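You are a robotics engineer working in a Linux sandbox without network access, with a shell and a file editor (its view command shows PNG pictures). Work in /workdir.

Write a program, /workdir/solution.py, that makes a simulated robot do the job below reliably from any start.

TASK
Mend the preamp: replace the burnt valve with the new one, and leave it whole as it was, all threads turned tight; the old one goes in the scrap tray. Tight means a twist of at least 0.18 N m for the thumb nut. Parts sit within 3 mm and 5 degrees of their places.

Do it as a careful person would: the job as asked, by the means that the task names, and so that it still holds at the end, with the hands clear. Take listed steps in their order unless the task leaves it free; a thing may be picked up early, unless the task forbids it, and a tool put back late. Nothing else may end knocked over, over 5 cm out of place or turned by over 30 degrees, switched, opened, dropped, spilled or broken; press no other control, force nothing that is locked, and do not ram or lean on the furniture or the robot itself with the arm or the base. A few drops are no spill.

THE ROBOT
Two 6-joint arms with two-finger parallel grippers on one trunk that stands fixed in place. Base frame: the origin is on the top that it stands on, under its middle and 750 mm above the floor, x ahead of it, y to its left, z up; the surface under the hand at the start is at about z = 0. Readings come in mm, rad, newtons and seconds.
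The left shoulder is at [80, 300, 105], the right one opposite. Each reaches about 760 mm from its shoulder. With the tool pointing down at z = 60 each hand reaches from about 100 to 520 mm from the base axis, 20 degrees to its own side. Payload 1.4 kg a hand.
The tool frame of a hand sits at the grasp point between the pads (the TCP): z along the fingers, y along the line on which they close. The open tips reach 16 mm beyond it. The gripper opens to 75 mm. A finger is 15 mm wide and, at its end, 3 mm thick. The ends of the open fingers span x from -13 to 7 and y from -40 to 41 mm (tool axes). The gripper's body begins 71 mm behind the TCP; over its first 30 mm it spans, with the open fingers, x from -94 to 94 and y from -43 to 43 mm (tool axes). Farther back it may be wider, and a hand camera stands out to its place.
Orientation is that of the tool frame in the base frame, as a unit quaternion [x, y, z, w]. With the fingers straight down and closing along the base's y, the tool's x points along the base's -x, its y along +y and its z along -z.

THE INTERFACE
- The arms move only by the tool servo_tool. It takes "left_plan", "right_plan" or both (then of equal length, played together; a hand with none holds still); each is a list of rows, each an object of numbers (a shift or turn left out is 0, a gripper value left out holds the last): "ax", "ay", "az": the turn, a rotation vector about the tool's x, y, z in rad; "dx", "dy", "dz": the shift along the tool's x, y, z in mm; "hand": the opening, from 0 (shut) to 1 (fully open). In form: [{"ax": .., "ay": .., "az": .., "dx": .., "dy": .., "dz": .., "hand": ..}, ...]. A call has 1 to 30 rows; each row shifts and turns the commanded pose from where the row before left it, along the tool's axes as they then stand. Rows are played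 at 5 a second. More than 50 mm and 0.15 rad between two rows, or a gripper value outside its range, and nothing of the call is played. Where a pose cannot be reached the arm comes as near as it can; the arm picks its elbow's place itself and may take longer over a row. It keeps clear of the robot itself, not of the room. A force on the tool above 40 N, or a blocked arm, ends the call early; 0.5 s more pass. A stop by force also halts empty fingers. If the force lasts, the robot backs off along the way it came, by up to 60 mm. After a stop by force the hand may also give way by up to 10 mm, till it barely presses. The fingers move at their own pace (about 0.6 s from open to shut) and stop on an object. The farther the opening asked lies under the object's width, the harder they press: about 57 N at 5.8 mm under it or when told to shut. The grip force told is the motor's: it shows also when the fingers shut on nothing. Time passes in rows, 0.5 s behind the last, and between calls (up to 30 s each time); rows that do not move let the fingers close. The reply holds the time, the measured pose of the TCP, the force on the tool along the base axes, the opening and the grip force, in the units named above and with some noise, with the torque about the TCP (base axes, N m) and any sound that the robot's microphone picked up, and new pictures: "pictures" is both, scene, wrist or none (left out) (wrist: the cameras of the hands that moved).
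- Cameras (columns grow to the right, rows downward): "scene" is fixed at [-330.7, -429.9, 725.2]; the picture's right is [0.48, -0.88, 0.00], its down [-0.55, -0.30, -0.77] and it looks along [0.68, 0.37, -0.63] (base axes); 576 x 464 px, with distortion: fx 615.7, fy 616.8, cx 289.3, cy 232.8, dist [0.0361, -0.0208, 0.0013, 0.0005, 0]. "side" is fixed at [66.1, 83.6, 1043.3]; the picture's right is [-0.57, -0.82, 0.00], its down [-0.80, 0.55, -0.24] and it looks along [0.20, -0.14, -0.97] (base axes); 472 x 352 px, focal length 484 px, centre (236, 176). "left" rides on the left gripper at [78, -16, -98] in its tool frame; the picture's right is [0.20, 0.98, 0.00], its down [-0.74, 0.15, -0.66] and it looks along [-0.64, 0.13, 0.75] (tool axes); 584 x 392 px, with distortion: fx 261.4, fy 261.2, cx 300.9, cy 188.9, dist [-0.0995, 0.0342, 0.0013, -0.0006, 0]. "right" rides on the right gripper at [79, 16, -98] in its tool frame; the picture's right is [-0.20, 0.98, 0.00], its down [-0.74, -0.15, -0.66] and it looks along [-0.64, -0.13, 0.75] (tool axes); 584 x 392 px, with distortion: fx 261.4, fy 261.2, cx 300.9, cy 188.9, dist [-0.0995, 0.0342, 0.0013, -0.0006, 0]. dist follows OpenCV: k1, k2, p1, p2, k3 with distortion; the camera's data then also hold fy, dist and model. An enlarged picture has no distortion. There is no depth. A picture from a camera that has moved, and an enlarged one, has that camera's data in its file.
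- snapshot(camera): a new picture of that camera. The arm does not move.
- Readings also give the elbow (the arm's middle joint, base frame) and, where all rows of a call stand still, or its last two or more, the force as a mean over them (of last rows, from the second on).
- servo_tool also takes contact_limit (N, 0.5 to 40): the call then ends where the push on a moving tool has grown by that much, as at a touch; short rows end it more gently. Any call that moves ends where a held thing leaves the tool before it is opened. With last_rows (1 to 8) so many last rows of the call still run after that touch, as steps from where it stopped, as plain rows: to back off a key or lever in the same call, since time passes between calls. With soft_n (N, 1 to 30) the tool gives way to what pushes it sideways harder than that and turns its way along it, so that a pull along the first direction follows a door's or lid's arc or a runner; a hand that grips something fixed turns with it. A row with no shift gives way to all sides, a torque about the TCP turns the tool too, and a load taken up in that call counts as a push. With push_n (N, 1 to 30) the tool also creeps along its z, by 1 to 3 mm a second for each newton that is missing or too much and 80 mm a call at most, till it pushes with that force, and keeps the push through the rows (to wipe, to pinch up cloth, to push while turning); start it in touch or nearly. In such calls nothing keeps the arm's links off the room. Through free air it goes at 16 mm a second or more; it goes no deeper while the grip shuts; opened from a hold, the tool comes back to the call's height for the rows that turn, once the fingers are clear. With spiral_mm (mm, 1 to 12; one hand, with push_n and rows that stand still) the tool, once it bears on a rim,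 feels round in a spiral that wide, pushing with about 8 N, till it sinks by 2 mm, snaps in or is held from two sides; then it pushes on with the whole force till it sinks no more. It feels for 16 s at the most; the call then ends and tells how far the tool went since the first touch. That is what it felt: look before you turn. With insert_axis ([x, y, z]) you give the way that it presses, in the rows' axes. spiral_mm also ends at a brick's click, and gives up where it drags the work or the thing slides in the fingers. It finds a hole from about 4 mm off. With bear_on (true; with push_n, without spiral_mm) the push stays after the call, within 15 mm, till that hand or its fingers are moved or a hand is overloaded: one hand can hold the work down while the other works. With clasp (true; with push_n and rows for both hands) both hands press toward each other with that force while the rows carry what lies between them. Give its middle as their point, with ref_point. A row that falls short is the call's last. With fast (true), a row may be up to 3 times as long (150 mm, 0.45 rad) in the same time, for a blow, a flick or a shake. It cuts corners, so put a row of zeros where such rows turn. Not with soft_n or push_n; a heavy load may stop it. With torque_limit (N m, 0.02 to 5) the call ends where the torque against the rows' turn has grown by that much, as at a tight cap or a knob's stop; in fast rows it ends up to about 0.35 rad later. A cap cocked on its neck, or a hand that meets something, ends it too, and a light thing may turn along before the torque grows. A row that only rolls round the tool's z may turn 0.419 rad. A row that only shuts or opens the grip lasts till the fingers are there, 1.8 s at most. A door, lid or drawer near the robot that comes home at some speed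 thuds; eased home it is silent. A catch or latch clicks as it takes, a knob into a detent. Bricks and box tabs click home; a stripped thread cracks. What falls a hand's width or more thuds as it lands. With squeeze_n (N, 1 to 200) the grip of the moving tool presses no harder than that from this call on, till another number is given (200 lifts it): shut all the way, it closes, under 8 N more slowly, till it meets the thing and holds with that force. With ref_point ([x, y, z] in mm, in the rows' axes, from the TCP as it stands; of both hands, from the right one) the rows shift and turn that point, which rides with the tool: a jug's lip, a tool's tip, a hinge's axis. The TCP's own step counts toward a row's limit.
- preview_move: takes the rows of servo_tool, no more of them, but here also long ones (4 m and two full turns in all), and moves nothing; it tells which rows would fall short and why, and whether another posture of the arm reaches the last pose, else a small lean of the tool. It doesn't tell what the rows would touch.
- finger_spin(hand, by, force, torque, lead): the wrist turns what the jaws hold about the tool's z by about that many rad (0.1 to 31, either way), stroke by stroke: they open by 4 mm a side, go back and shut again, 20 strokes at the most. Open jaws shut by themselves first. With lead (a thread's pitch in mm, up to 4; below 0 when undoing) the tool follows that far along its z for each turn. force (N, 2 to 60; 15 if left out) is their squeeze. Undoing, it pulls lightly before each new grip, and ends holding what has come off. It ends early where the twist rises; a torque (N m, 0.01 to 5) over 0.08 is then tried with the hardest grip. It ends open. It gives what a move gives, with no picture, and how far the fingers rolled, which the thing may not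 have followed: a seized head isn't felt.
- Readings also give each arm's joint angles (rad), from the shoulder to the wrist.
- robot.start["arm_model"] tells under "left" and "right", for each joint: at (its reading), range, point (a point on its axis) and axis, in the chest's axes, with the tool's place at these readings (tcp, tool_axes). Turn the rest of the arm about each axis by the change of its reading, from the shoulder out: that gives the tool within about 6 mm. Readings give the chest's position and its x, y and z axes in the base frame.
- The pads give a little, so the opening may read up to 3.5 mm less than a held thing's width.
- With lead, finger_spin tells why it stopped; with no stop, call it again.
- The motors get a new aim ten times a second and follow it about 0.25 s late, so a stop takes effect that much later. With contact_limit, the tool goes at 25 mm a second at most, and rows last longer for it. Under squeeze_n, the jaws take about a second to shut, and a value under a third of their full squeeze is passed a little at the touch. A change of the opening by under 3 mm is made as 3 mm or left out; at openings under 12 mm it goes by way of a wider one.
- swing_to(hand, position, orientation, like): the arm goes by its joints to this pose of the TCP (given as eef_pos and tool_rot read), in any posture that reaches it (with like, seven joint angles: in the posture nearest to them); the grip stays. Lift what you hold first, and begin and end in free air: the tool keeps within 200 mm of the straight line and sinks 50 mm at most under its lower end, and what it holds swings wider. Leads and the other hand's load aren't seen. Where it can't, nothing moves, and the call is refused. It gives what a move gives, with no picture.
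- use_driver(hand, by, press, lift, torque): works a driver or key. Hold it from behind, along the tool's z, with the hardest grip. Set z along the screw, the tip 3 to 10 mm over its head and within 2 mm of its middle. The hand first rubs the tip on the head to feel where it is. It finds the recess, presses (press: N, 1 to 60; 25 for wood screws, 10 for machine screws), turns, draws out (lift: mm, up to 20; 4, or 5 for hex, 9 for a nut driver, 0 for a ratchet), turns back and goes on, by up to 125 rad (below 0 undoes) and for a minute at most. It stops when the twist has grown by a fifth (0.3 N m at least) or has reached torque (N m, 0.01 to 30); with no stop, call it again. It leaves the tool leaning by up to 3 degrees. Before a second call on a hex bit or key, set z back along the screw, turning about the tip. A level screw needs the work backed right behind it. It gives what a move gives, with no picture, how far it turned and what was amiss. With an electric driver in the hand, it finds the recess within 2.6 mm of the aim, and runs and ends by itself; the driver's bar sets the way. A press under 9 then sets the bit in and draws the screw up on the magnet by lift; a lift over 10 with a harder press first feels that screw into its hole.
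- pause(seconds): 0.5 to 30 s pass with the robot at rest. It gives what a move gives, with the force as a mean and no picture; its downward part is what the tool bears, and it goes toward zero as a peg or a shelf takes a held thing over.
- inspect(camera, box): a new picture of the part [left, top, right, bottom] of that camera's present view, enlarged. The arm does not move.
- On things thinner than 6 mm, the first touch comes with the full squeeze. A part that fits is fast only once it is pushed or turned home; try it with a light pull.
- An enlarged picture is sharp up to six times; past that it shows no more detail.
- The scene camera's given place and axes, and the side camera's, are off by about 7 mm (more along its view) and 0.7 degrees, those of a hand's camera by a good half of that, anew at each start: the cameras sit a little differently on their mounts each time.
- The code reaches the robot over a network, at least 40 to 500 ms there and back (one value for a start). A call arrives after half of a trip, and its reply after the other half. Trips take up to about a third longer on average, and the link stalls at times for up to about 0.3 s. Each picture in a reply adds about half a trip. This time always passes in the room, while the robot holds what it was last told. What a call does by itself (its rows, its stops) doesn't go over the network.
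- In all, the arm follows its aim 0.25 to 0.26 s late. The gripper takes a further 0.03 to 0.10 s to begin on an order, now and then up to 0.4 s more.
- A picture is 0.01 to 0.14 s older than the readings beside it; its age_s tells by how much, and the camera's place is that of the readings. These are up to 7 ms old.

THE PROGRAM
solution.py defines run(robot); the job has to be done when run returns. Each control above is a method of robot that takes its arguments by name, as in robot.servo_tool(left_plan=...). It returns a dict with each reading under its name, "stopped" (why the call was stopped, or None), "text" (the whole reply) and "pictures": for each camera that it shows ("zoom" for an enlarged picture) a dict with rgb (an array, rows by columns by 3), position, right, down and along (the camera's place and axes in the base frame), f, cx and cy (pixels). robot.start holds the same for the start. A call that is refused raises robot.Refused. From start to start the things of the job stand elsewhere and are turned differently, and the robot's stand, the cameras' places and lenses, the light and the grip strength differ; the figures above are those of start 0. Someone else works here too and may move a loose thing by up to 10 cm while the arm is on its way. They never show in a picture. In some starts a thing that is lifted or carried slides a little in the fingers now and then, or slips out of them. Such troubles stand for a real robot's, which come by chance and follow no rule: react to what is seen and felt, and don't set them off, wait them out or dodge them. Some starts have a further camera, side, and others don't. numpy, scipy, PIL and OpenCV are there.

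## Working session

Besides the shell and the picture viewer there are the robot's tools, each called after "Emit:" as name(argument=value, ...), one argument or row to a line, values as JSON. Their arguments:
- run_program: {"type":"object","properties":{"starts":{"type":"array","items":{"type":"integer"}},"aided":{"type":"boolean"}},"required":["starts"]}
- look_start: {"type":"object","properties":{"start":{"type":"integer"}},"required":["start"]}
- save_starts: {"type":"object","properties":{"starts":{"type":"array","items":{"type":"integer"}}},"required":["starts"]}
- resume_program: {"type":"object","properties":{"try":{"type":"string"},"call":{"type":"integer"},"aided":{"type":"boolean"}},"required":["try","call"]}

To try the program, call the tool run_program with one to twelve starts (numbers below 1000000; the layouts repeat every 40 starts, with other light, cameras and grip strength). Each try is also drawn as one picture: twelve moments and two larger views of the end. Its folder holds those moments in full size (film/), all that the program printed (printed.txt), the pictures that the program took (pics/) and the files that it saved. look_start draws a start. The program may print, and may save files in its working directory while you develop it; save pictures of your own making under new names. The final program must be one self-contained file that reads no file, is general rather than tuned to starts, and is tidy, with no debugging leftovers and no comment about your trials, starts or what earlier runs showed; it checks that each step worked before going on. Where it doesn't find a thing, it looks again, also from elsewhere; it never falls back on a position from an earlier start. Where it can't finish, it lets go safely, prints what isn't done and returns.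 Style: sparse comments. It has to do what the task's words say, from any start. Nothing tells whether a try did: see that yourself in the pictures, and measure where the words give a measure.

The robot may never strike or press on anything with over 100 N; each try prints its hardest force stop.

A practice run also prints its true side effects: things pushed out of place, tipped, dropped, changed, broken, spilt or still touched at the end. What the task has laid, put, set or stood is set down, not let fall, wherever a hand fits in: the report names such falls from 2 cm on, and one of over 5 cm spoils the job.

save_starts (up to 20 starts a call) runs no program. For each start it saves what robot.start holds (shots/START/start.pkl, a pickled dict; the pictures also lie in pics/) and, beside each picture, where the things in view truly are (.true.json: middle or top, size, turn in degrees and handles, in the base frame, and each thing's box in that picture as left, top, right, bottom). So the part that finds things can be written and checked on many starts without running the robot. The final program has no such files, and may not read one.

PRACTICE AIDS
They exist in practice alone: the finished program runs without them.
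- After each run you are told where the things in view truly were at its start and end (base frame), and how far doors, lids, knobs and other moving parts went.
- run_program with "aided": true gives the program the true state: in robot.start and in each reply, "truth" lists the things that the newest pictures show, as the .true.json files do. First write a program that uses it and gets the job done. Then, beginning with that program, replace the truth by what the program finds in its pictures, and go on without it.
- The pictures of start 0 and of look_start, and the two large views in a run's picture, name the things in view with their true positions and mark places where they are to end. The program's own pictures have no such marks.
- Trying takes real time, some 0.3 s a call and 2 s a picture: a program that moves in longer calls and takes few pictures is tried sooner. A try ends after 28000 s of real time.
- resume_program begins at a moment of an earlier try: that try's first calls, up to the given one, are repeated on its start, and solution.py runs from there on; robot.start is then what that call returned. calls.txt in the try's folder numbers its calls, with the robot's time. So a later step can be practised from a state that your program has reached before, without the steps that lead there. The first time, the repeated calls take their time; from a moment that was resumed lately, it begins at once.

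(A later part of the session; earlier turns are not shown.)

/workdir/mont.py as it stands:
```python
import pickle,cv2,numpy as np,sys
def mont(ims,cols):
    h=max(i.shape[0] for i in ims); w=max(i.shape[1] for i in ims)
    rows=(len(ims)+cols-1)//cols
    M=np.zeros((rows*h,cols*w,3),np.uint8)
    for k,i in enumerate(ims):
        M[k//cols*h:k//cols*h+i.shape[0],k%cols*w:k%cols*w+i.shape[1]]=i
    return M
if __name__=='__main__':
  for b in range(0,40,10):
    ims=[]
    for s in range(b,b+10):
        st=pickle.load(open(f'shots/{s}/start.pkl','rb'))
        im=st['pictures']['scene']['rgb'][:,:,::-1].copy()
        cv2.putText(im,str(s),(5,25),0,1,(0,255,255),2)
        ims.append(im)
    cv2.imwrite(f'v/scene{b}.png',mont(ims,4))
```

```bash
cd /workdir; mkdir -p src; cat > src/devlib.py <<'E'
import numpy as np, cv2, pickle
from scipy.spatial.transform import Rotation as Rot
rad=np.radians
class Kin:
    def __init__(s,m,chest):
        idx=[i for i in range(7) if np.linalg.norm(m['axis'][i])>0.5]
        s.idx=idx
        s.q0=np.array(m['at'])[idx]; s.lim=np.array(m['range'])[idx]
        s.pt=np.array(m['point'])[idx]+chest; a=np.array(m['axis'])[idx]; s.ax=a/np.linalg.norm(a,axis=1)[:,None]
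        s.p0=np.array(m['tcp'])+chest; s.R0=Rot.from_matrix(np.array(m['tool_axes']).T).as_matrix()
    def fk(s,q,full=False):
        R=np.eye(3);t=np.zeros(3);P=[];A=[]
        for i in range(6):
            P.append(R@s.pt[i]+t);A.append(R@s.ax[i])
            Ri=Rot.from_rotvec(s.ax[i]*(q[i]-s.q0[i])).as_matrix()
            t=R@(s.pt[i]-Ri@s.pt[i])+t;R=R@Ri
        if full: return R@s.p0+t,R@s.R0,np.array(P),np.array(A)
        return R@s.p0+t,R@s.R0
    def ik(s,p,R,q=None):
        q=s.q0.copy() if q is None else q.copy()
        for it in range(60):
            pp,RR,P,A=s.fk(q,True)
            e=np.r_[p-pp,200*Rot.from_matrix(R@RR.T).as_rotvec()]
            if np.linalg.norm(e)<0.01:break
            J=np.vstack([np.cross(A,pp-P).T,200*A.T])
            dq=np.linalg.solve(J.T@J+25*np.eye(6),J.T@e)
            q=q+dq*min(1,0.4/np.abs(dq).max())
        return q,np.linalg.norm(e),np.min(np.minimum(q-s.lim[:,0],s.lim[:,1]-q))
def tool(yaw,pitch=0,az=None):
    az=yaw if az is None else az
    ax=np.array([np.sin(az),-np.cos(az),0])
    return (Rot.from_rotvec(ax*pitch)*Rot.from_euler('z',yaw)*Rot.from_euler('y',np.pi)).as_matrix()
LOG=[]
class Arm:
    def __init__(s,robot,side):
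        s.robot=robot;s.side=side;s.r=robot.start
        st=robot.start
        s.K=Kin(st['arm_model'][side],np.array(st['chest position']))
        s.cp,s.cR=s.p,s.R
    p=property(lambda s:np.array(s.r[s.side+'_eef_pos']))
    R=property(lambda s:Rot.from_quat(s.r[s.side+'_tool_rot']).as_matrix())
    q=property(lambda s:np.array(s.r[s.side+'_joint angles'])[s.K.idx])
    def call(s,name,**kw):
        r=getattr(s.robot,name)(**kw)
        if s.side+'_eef_pos' in r: s.r=r
        extra=[l for l in r['text'].split('\n') if not l.startswith(('left_','right_','t:','chest','left joints','right joints'))]
        r2=s.r
        print(name,s.side,'t',r2['t'],'p',s.p,'cmd-p',np.round(s.cp-s.p,1),'rot',np.round(np.degrees(Rot.from_matrix(s.cR@s.R.T).as_rotvec()),1),'F',r2[s.side+'_contact_force'],'T',r2[s.side+'_ft_torque'],'w',r2[s.side+'_width'],r2[s.side+'_finger_force'],r['stopped'],extra)
        return r
    def play(s,poses,hand=None,still=2,**kw):
        rows=[]
        for p,R in poses:
            d=s.cR.T@(p-s.cp);a=Rot.from_matrix(s.cR.T@R).as_rotvec()
            rows.append(dict(zip(('dx','dy','dz','ax','ay','az'),map(float,np.r_[d,a]))))
            s.cp,s.cR=p,R
        rows+=[{} for _ in range(still)]
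        if hand is not None: rows[0]['hand']=hand
        while rows:
            r=s.call('servo_tool',**{s.side+'_plan':rows[:30]},**kw); rows=rows[30:]
        return r
    def go(s,p,R,step=25,joint=True,**kw):
        p=np.array(p,float)
        q0,_,_=s.K.ik(s.cp,s.cR,s.q);q1,e,m=s.K.ik(p,R,q0)
        if e>1 or m<0: print('UNREACHABLE',p,e,m,q1)
        ang=Rot.from_matrix(s.cR.T@R).as_rotvec()
        n=int(max(np.linalg.norm(p-s.cp)/step,np.linalg.norm(ang)/0.1,np.abs(q1-q0).max()/0.1 if joint else 0))+1
        if joint: poses=[s.K.fk(q0+(q1-q0)*k/n) for k in range(1,n+1)]
        else: poses=[(s.cp+(p-s.cp)*k/n,s.cR@Rot.from_rotvec(ang*k/n).as_matrix()) for k in range(1,n+1)]
        return s.play(poses,**kw)
    def shot(s,tag,box=None,cam=None):
        cam=cam or s.side
        r=s.robot.snapshot(camera=cam) if box is None else s.robot.inspect(camera=cam,box=[int(b) for b in box])
        pic=list(r['pictures'].values())[0]
        LOG.append(dict(tag=tag,cam=cam,pic=pic,truth=r.get('truth'),read={k:v for k,v in s.r.items() if k not in('pictures','text','truth')},cmd=(s.cp,s.cR),side=s.side))
        return pic
def dump(): pickle.dump(LOG,open('log.pkl','wb'))
def find(robot,name): return [t for t in robot.start['truth'] if t['name']==name]
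E
cat > src/e1.py <<'E'
def run(robot):
    R=Arm(robot,'right');L=Arm(robot,'left')
    pre=find(robot,'preamp')[0]; c=np.array(pre['centre'][:2]+[0.]); yaw=rad(pre['yaw'])
    W=lambda x,y,z:c+Rot.from_euler('z',yaw).apply([x,y,z])
    fw=yaw+np.pi/2
    R.shot('start')
    R.go([280,-300,165],tool(0))
    R.go([200,-200,168],tool(rad(20))); R.shot('ov1')
    R.go([190,-130,168],tool(0)); R.shot('ov2'); R.shot('ov2z',[100,0,500,268])
    R.go(W(21,0,160),tool(fw)); R.shot('n1')
    R.go(W(21,0,150),tool(fw)); R.shot('n1b');R.shot('n1z',[220,100,380,240])
    R.go(W(21,0,160),tool(fw+rad(60))); R.shot('n1c')
    R.go(W(21,0,160),tool(fw-rad(40))); R.shot('n1d')
    R.go(W(-40,0,156),tool(fw)); R.shot('c1')
    R.go(W(-101,0,160),tool(fw,rad(5),rad(50))); R.shot('n2')
    R.go(W(-40,0,190),tool(fw+rad(90),rad(20))); R.shot('c2')
    R.go([200,-200,168],tool(rad(20))); R.shot('ov1b')
    for h in (0.6,0.35,0):
        R.play([],hand=h,still=4); R.shot('f%g'%h)
    R.shot('fz',[220,100,380,240])
    L.go([240,230,165],tool(rad(-20))); L.shot('l1')
    L.go([200,200,120],tool(rad(0))); L.shot('l2')
    L.go([220,80,160],tool(rad(-70))); L.shot('l3')
    dump()
E
cat src/devlib.py src/e1.py > solution.py
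```

```text
(no output)
```

Emit:
run_program(
  starts=[0],
  aided=true,
)

```text
start 0: the program ran to its end; ended at 48 s after 37 calls; force stops 0; side effects: none; picture: runs/004_start0/film.png
truly, at the start (base frame, mm): preamp middle [273.0, -148.0, 64.0], turned -84.0 degrees; valve cage middle [269.0, -108.0, 75.0], turned -84.0 degrees; valve middle [266.0, -82.0, 73.0], turned -84.0 degrees; valve middle [275.0, 204.0, 42.0], turned -86.0 degrees; thumb nut middle [263.0, -47.0, 121.0], turned -84.0 degrees; thumb nut middle [275.0, -169.0, 121.0], turned -84.0 degrees; burnt valve middle [271.0, -134.0, 73.0], turned -84.0 degrees; scrap tray inside top [307.0, -376.0, 4.0], turned -88.0 degrees; green plug middle [452.0, 309.0, 7.0], turned -90.0 degrees; red lead middle [334.0, 329.0, 4.0]; green plug middle [452.0, 349.0, 7.0], turned -90.0 degrees; blue lead middle [334.0, 389.0, 4.0]; scrap tray middle [307.0, -376.0, 15.0], turned -88.0 degrees; red plug middle [242.0, 309.0, 7.0], turned -90.0 degrees; valve holder middle [275.0, 204.0, 10.0], turned -86.0 degrees; green lead middle [545.0, 329.0, 4.0]
truly, at the end (base frame, mm): preamp middle [273.0, -148.0, 64.0], turned -84.0 degrees; valve cage middle [269.0, -108.0, 75.0], turned -84.0 degrees; valve middle [266.0, -82.0, 73.0], turned -84.0 degrees; valve middle [275.0, 204.0, 42.0], turned -86.0 degrees; thumb nut middle [263.0, -47.0, 121.0], turned -84.0 degrees; thumb nut middle [275.0, -169.0, 121.0], turned -84.0 degrees; burnt valve middle [271.0, -134.0, 73.0], turned -84.0 degrees; scrap tray inside top [307.0, -376.0, 4.0], turned -88.0 degrees; valve holder middle [275.0, 204.0, 10.0], turned -86.0 degrees; scrap tray middle [307.0, -376.0, 15.0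], turned -88.0 degrees; red plug middle [242.0, 309.0, 7.0], turned -90.0 degrees; red plug middle [242.0, 349.0, 7.0], turned -90.0 degrees; white plug middle [242.0, -461.0, 7.0], turned -90.0 degrees; red lead middle [334.0, 329.0, 4.0]; blue plug middle [242.0, 369.0, 7.0], turned -90.0 degrees; white plug middle [242.0, -501.0, 7.0], turned -90.0 degrees
3] rot [-0.2 -0.1  0.2] F [0.9, 0.0, 0.3] T [0.03, -0.02, 0.03] w 75.1 0.0 None []
servo_tool right t 4.6 p [ 205.  -199.9  167.5] cmd-p [-5.  -0.1  0.5] rot [-0.3  0.2  0.1] F [1.3, -0.4, 0.6] T [0.06, 0.01, -0.02] w 75.1 0.2 None []
servo_tool right t 7.1 p [ 188.9 -131.4  169.5] cmd-p [ 1.1  1.4 -1.5] rot [-0.1 -0.2 -0.3] F [-0.3, -0.7, -0.6] T [0.0, 0.03, 0.03] w 75.1 0.1 None []
servo_tool right t 9.3 p [ 270.7 -170.1  159.6] cmd-p [4.5 1.2 0.4] rot [ 0.4 -0.3  0.2] F [-1.3, 0.1, -0.7] T [-0.01, 0.01, 0.01] w 75.1 0.0 None []
servo_tool right t 10.7 p [ 273.9 -168.3  153.3] cmd-p [ 1.3 -0.6 -3.3] rot [-0.   0.3  0.2] F [0.0, 0.5, 0.2] T [0.02, 0.0, -0.05] w 75.1 0.1 None []
servo_tool right t 14.3 p [ 274.8 -170.3  156.9] cmd-p [0.4 1.4 3.1] rot [ 0.3 -0.2  0.7] F [-0.2, -0.4, -0.8] T [0.02, -0.02, -0.01] w 75.1 0.1 None []
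servo_tool right t 19.2 p [ 277.2 -166.2  158.4] cmd-p [-2.  -2.7  1.6] rot [ 0.2 -0.1 -0.6] F [1.4, 1.3, 1.1] T [0.01, -0.01, 0.01] w 75.1 0.1 None []
servo_tool right t 21.8 p [ 267.4 -112.4  155.5] cmd-p [1.4 4.2 0.5] rot [ 0.  -0.1  1. ] F [-0.8, 0.3, -1.3] T [-0.01, -0.07, -0.01] w 75.1 0.0 None []
servo_tool right t 23.6 p [260.  -51.1 159.1] cmd-p [2.4 3.5 0.9] rot [ 0.5 -0.3 -0.1] F [-1.2, -1.1, -0.3] T [-0.06, -0.01, 0.0] w 75.1 0.0 None []
servo_tool right t 28.3 p [ 270.9 -106.6  187.8] cmd-p [-2.1 -1.6  2.2] rot [ 0.8 -0.1  0.1] F [1.1, 1.3, 1.9] T [-0.04, 0.0, -0.02] w 75.1 0.1 None []
servo_tool right t 32.3 p [ 201.1 -196.7  167.7] cmd-p [-1.1 -3.3  0.3] rot [-0.5 -0.1 -0.6] F [0.2, 1.2, 0.6] T [0.03, -0.01, -0.01] w 75.1 0.2 None []
servo_tool right t 34.1 p [ 201.  -197.2  168. ] cmd-p [-1.  -2.8 -0. ] rot [-0.4  0.2 -0.6] F [0.1, 1.5, 1.3] T [0.0, 0.0, 0.01] w 45.0 0.0 None []
servo_tool right t 36.4 p [ 200.5 -197.3  168.2] cmd-p [-0.5 -2.7 -0.2] rot [-0.2  0.1 -0.5] F [0.4, -0.5, 0.0] T [-0.03, 0.02, 0.0] w 25.9 0.0 None []
servo_tool right t 38.2 p [ 200.7 -197.8  168.2] cmd-p [-0.7 -2.2 -0.2] rot [-0.2  0.2 -0.1] F [-0.5, -0.9, -0.6] T [0.0, 0.02, -0.01] w 0.0 44.3 None []
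servo_tool left t 41.2 p [244.  229.5 165. ] cmd-p [-4.   0.5 -0. ] rot [ 0.6  0.4 -0.1] F [1.3, 0.1, 1.0] T [-0.01, 0.02, 0.01] w 75.1 0.0 None []
servo_tool left t 43.4 p [200.8 198.3 123. ] cmd-p [-0.8  1.7 -3. ] rot [ 0.1 -0.6  0.3] F [2.1, -0.4, 0.5] T [0.0, 0.02, 0.01] w 75.1 0.0 None []
servo_tool left t 47.3 p [219.2  79.8 160.8] cmd-p [ 0.8  0.2 -0.8] rot [ 0.5  0.2 -0.7] F [-1.1, 0.9, -0.6] T [-0.02, 0.01, 0.01] w 75.1 0.1 None []
```

```bash
cd /workdir; ls runs/004_start0; cat > viewlog.py <<'E'
import sys,pickle,glob
from mont import *
L=pickle.load(open(glob.glob(f'runs/{sys.argv[1]}*/log.pkl')[0],'rb'))
sel=sys.argv[3:] 
ims=[]
for i,e in enumerate(L):
    if sel and e['tag'] not in sel and str(i) not in sel: continue
    im=e['pic']['rgb'][:,:,::-1].copy(); cv2.putText(im,f"{i} {e['tag']}",(5,20),0,.7,(0,255,255),2); ims.append(im)
cv2.imwrite('v/a.png',mont(ims,int(sys.argv[2])))
print(len(L),len(ims))
E
python3 viewlog.py 004 3 ov1 ov2 ov2z n1 n1z n1c n1d c1 n2 c2 f0 fz l1 l2 l3
```

```text
calls.txt
film
film.png
log.pkl
pics
printed.txt
solution.py
20 15
```

View /workdir/v/a.png

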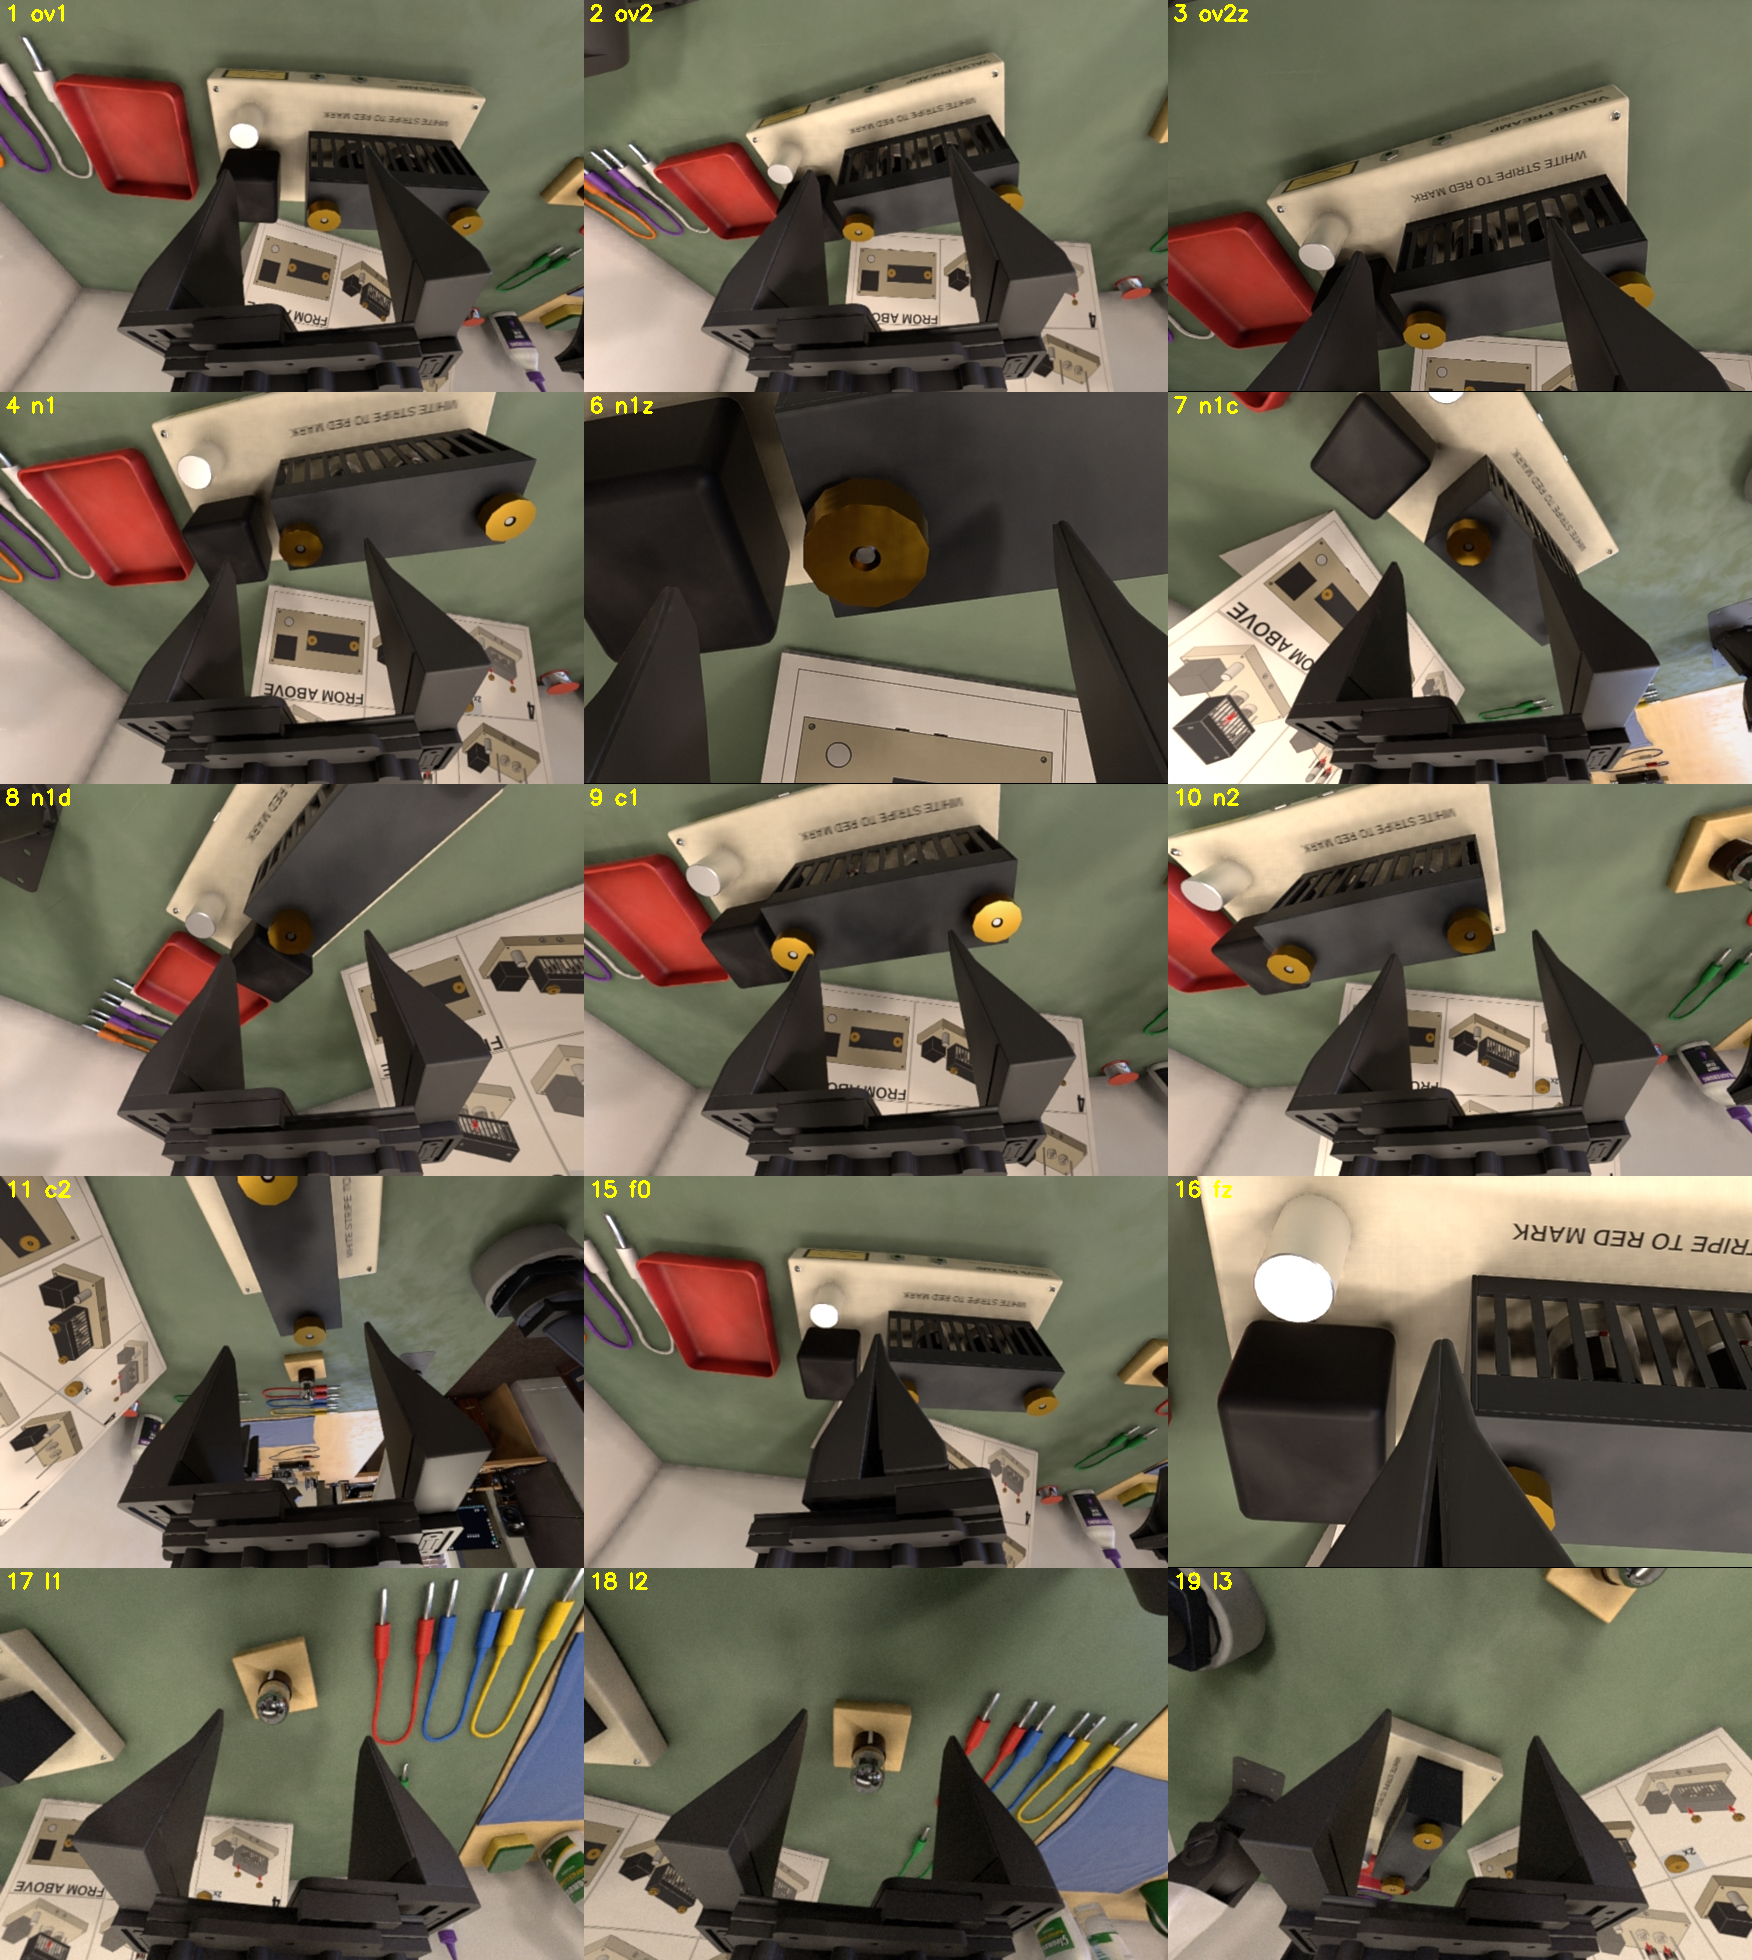

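```bash
cd /workdir; python3 - <<'E'
import pickle,numpy as np,cv2
from mont import mont
for side in ('right','left'):
    ims=[]
    for s in range(40):
        st=pickle.load(open(f'shots/{s}/start.pkl','rb'))
        p=st['pictures'][side]
        if s<12: print(side,s,p['f'],p['fy'],p['cx'],p['cy'],p['dist'],p['rgb'].shape)
        if s<6: ims.append(p['rgb'][:,:,::-1])
    if side=='right': A=ims
cv2.imwrite('v/a.png',mont(A,3))
E
```

```text
right 0 261.4 261.2 300.9 188.9 [-0.0995  0.0342  0.0013 -0.0006  0.    ] (392, 584, 3)
right 1 261.4 261.2 300.9 188.9 [-0.0995  0.0342  0.0013 -0.0006  0.    ] (392, 584, 3)
right 2 261.4 261.2 300.9 188.9 [-0.0995  0.0342  0.0013 -0.0006  0.    ] (392, 584, 3)
right 3 261.4 261.2 300.9 188.9 [-0.0995  0.0342  0.0013 -0.0006  0.    ] (392, 584, 3)
right 4 261.4 261.2 300.9 188.9 [-0.0995  0.0342  0.0013 -0.0006  0.    ] (392, 584, 3)
right 5 261.4 261.2 300.9 188.9 [-0.0995  0.0342  0.0013 -0.0006  0.    ] (392, 584, 3)
right 6 261.4 261.2 300.9 188.9 [-0.0995  0.0342  0.0013 -0.0006  0.    ] (392, 584, 3)
right 7 261.4 261.2 300.9 188.9 [-0.0995  0.0342  0.0013 -0.0006  0.    ] (392, 584, 3)
right 8 261.4 261.2 300.9 188.9 [-0.0995  0.0342  0.0013 -0.0006  0.    ] (392, 584, 3)
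right 9 261.4 261.2 300.9 188.9 [-0.0995  0.0342  0.0013 -0.0006  0.    ] (392, 584, 3)
right 10 261.4 261.2 300.9 188.9 [-0.0995  0.0342  0.0013 -0.0006  0.    ] (392, 584, 3)
right 11 261.4 261.2 300.9 188.9 [-0.0995  0.0342  0.0013 -0.0006  0.    ] (392, 584, 3)
left 0 261.4 261.2 300.9 188.9 [-0.0995  0.0342  0.0013 -0.0006  0.    ] (392, 584, 3)
left 1 261.4 261.2 300.9 188.9 [-0.0995  0.0342  0.0013 -0.0006  0.    ] (392, 584, 3)
left 2 261.4 261.2 300.9 188.9 [-0.0995  0.0342  0.0013 -0.0006  0.    ] (392, 584, 3)
left 3 261.4 261.2 300.9 188.9 [-0.0995  0.0342  0.0013 -0.0006  0.    ] (392, 584, 3)
left 4 261.4 261.2 300.9 188.9 [-0.0995  0.0342  0.0013 -0.0006  0.    ] (392, 584, 3)
left 5 261.4 261.2 300.9 188.9 [-0.0995  0.0342  0.0013 -0.0006  0.    ] (392, 584, 3)
left 6 261.4 261.2 300.9 188.9 [-0.0995  0.0342  0.0013 -0.0006  0.    ] (392, 584, 3)
left 7 261.4 261.2 300.9 188.9 [-0.0995  0.0342  0.0013 -0.0006  0.    ] (392, 584, 3)
left 8 261.4 261.2 300.9 188.9 [-0.0995  0.0342  0.0013 -0.0006  0.    ] (392, 584, 3)
left 9 261.4 261.2 300.9 188.9 [-0.0995  0.0342  0.0013 -0.0006  0.    ] (392, 584, 3)
left 10 261.4 261.2 300.9 188.9 [-0.0995  0.0342  0.0013 -0.0006  0.    ] (392, 584, 3)
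left 11 261.4 261.2 300.9 188.9 [-0.0995  0.0342  0.0013 -0.0006  0.    ] (392, 584, 3)
```

View /workdir/v/a.png

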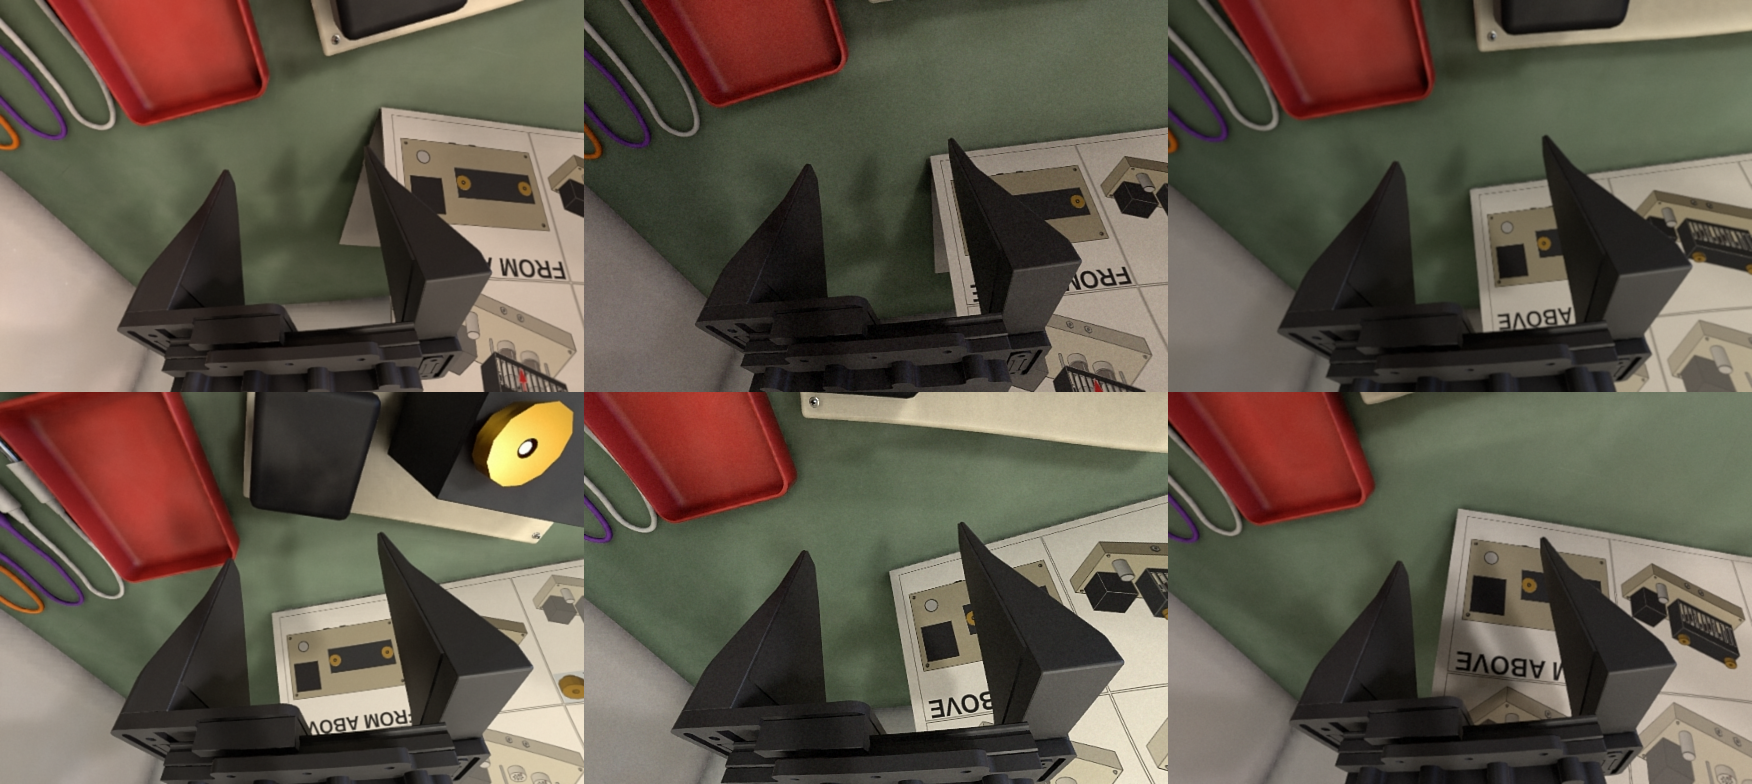

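```bash
cd /workdir; cat > src/e1.py <<'E'
def run(robot):
    R=Arm(robot,'right');L=Arm(robot,'left')
    pre=find(robot,'preamp')[0]; c=np.array(pre['centre'][:2]+[0.]); yaw=rad(pre['yaw'])
    W=lambda x,y,z:c+Rot.from_euler('z',yaw).apply([x,y,z])
    fw=yaw+np.pi/2
    R.go(R.p+[0,0,25],R.R)
    R.go([280,-300,165],tool(0))
    L.go([280,300,165],tool(0))
    for A,sg in((R,-1),(L,1)):
        A.go([250,sg*330,165],tool(rad(sg*20),rad(0)))
        for h in (1,0.66,0.33,0):
            A.play([],hand=h,still=4); A.shot('f');A.shot('fz',[110,110,510,378])
        A.play([],hand=1,still=4)
    R.go([200,-200,168],tool(rad(20))); R.shot('ov1')
    R.go([190,-130,168],tool(0)); R.shot('ov2')
    R.go(W(21,0,160),tool(fw)); R.shot('n1')
    R.go(W(21,0,160),tool(fw+rad(50))); R.shot('n1c')
    R.go(W(21,0,160),tool(fw)); R.shot('n1')
    R.go(W(21,0,160),tool(fw-rad(30))); R.shot('n1d')
    R.go(W(21,0,160),tool(fw)); R.shot('n1')
    R.go(W(-101,0,170),tool(fw,rad(10),rad(50))); R.shot('n2')
    R.go(W(-40,-20,200),tool(fw+rad(50),rad(20))); R.shot('c2')
    R.go([200,-200,168],tool(rad(20))); R.shot('ov1')
    R.go([250,-330,165],tool(rad(-20)))
    L.go([220,80,160],tool(rad(-70))); L.shot('l3')
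    L.go(W(-120,-60,190),tool(rad(-60),rad(25))); L.shot('l4')
    L.go(W(-40,-30,170),tool(rad(-50),rad(35))); L.shot('l5')
    dump()
E
cat src/devlib.py src/e1.py > solution.py
```

```text
(no output)
```

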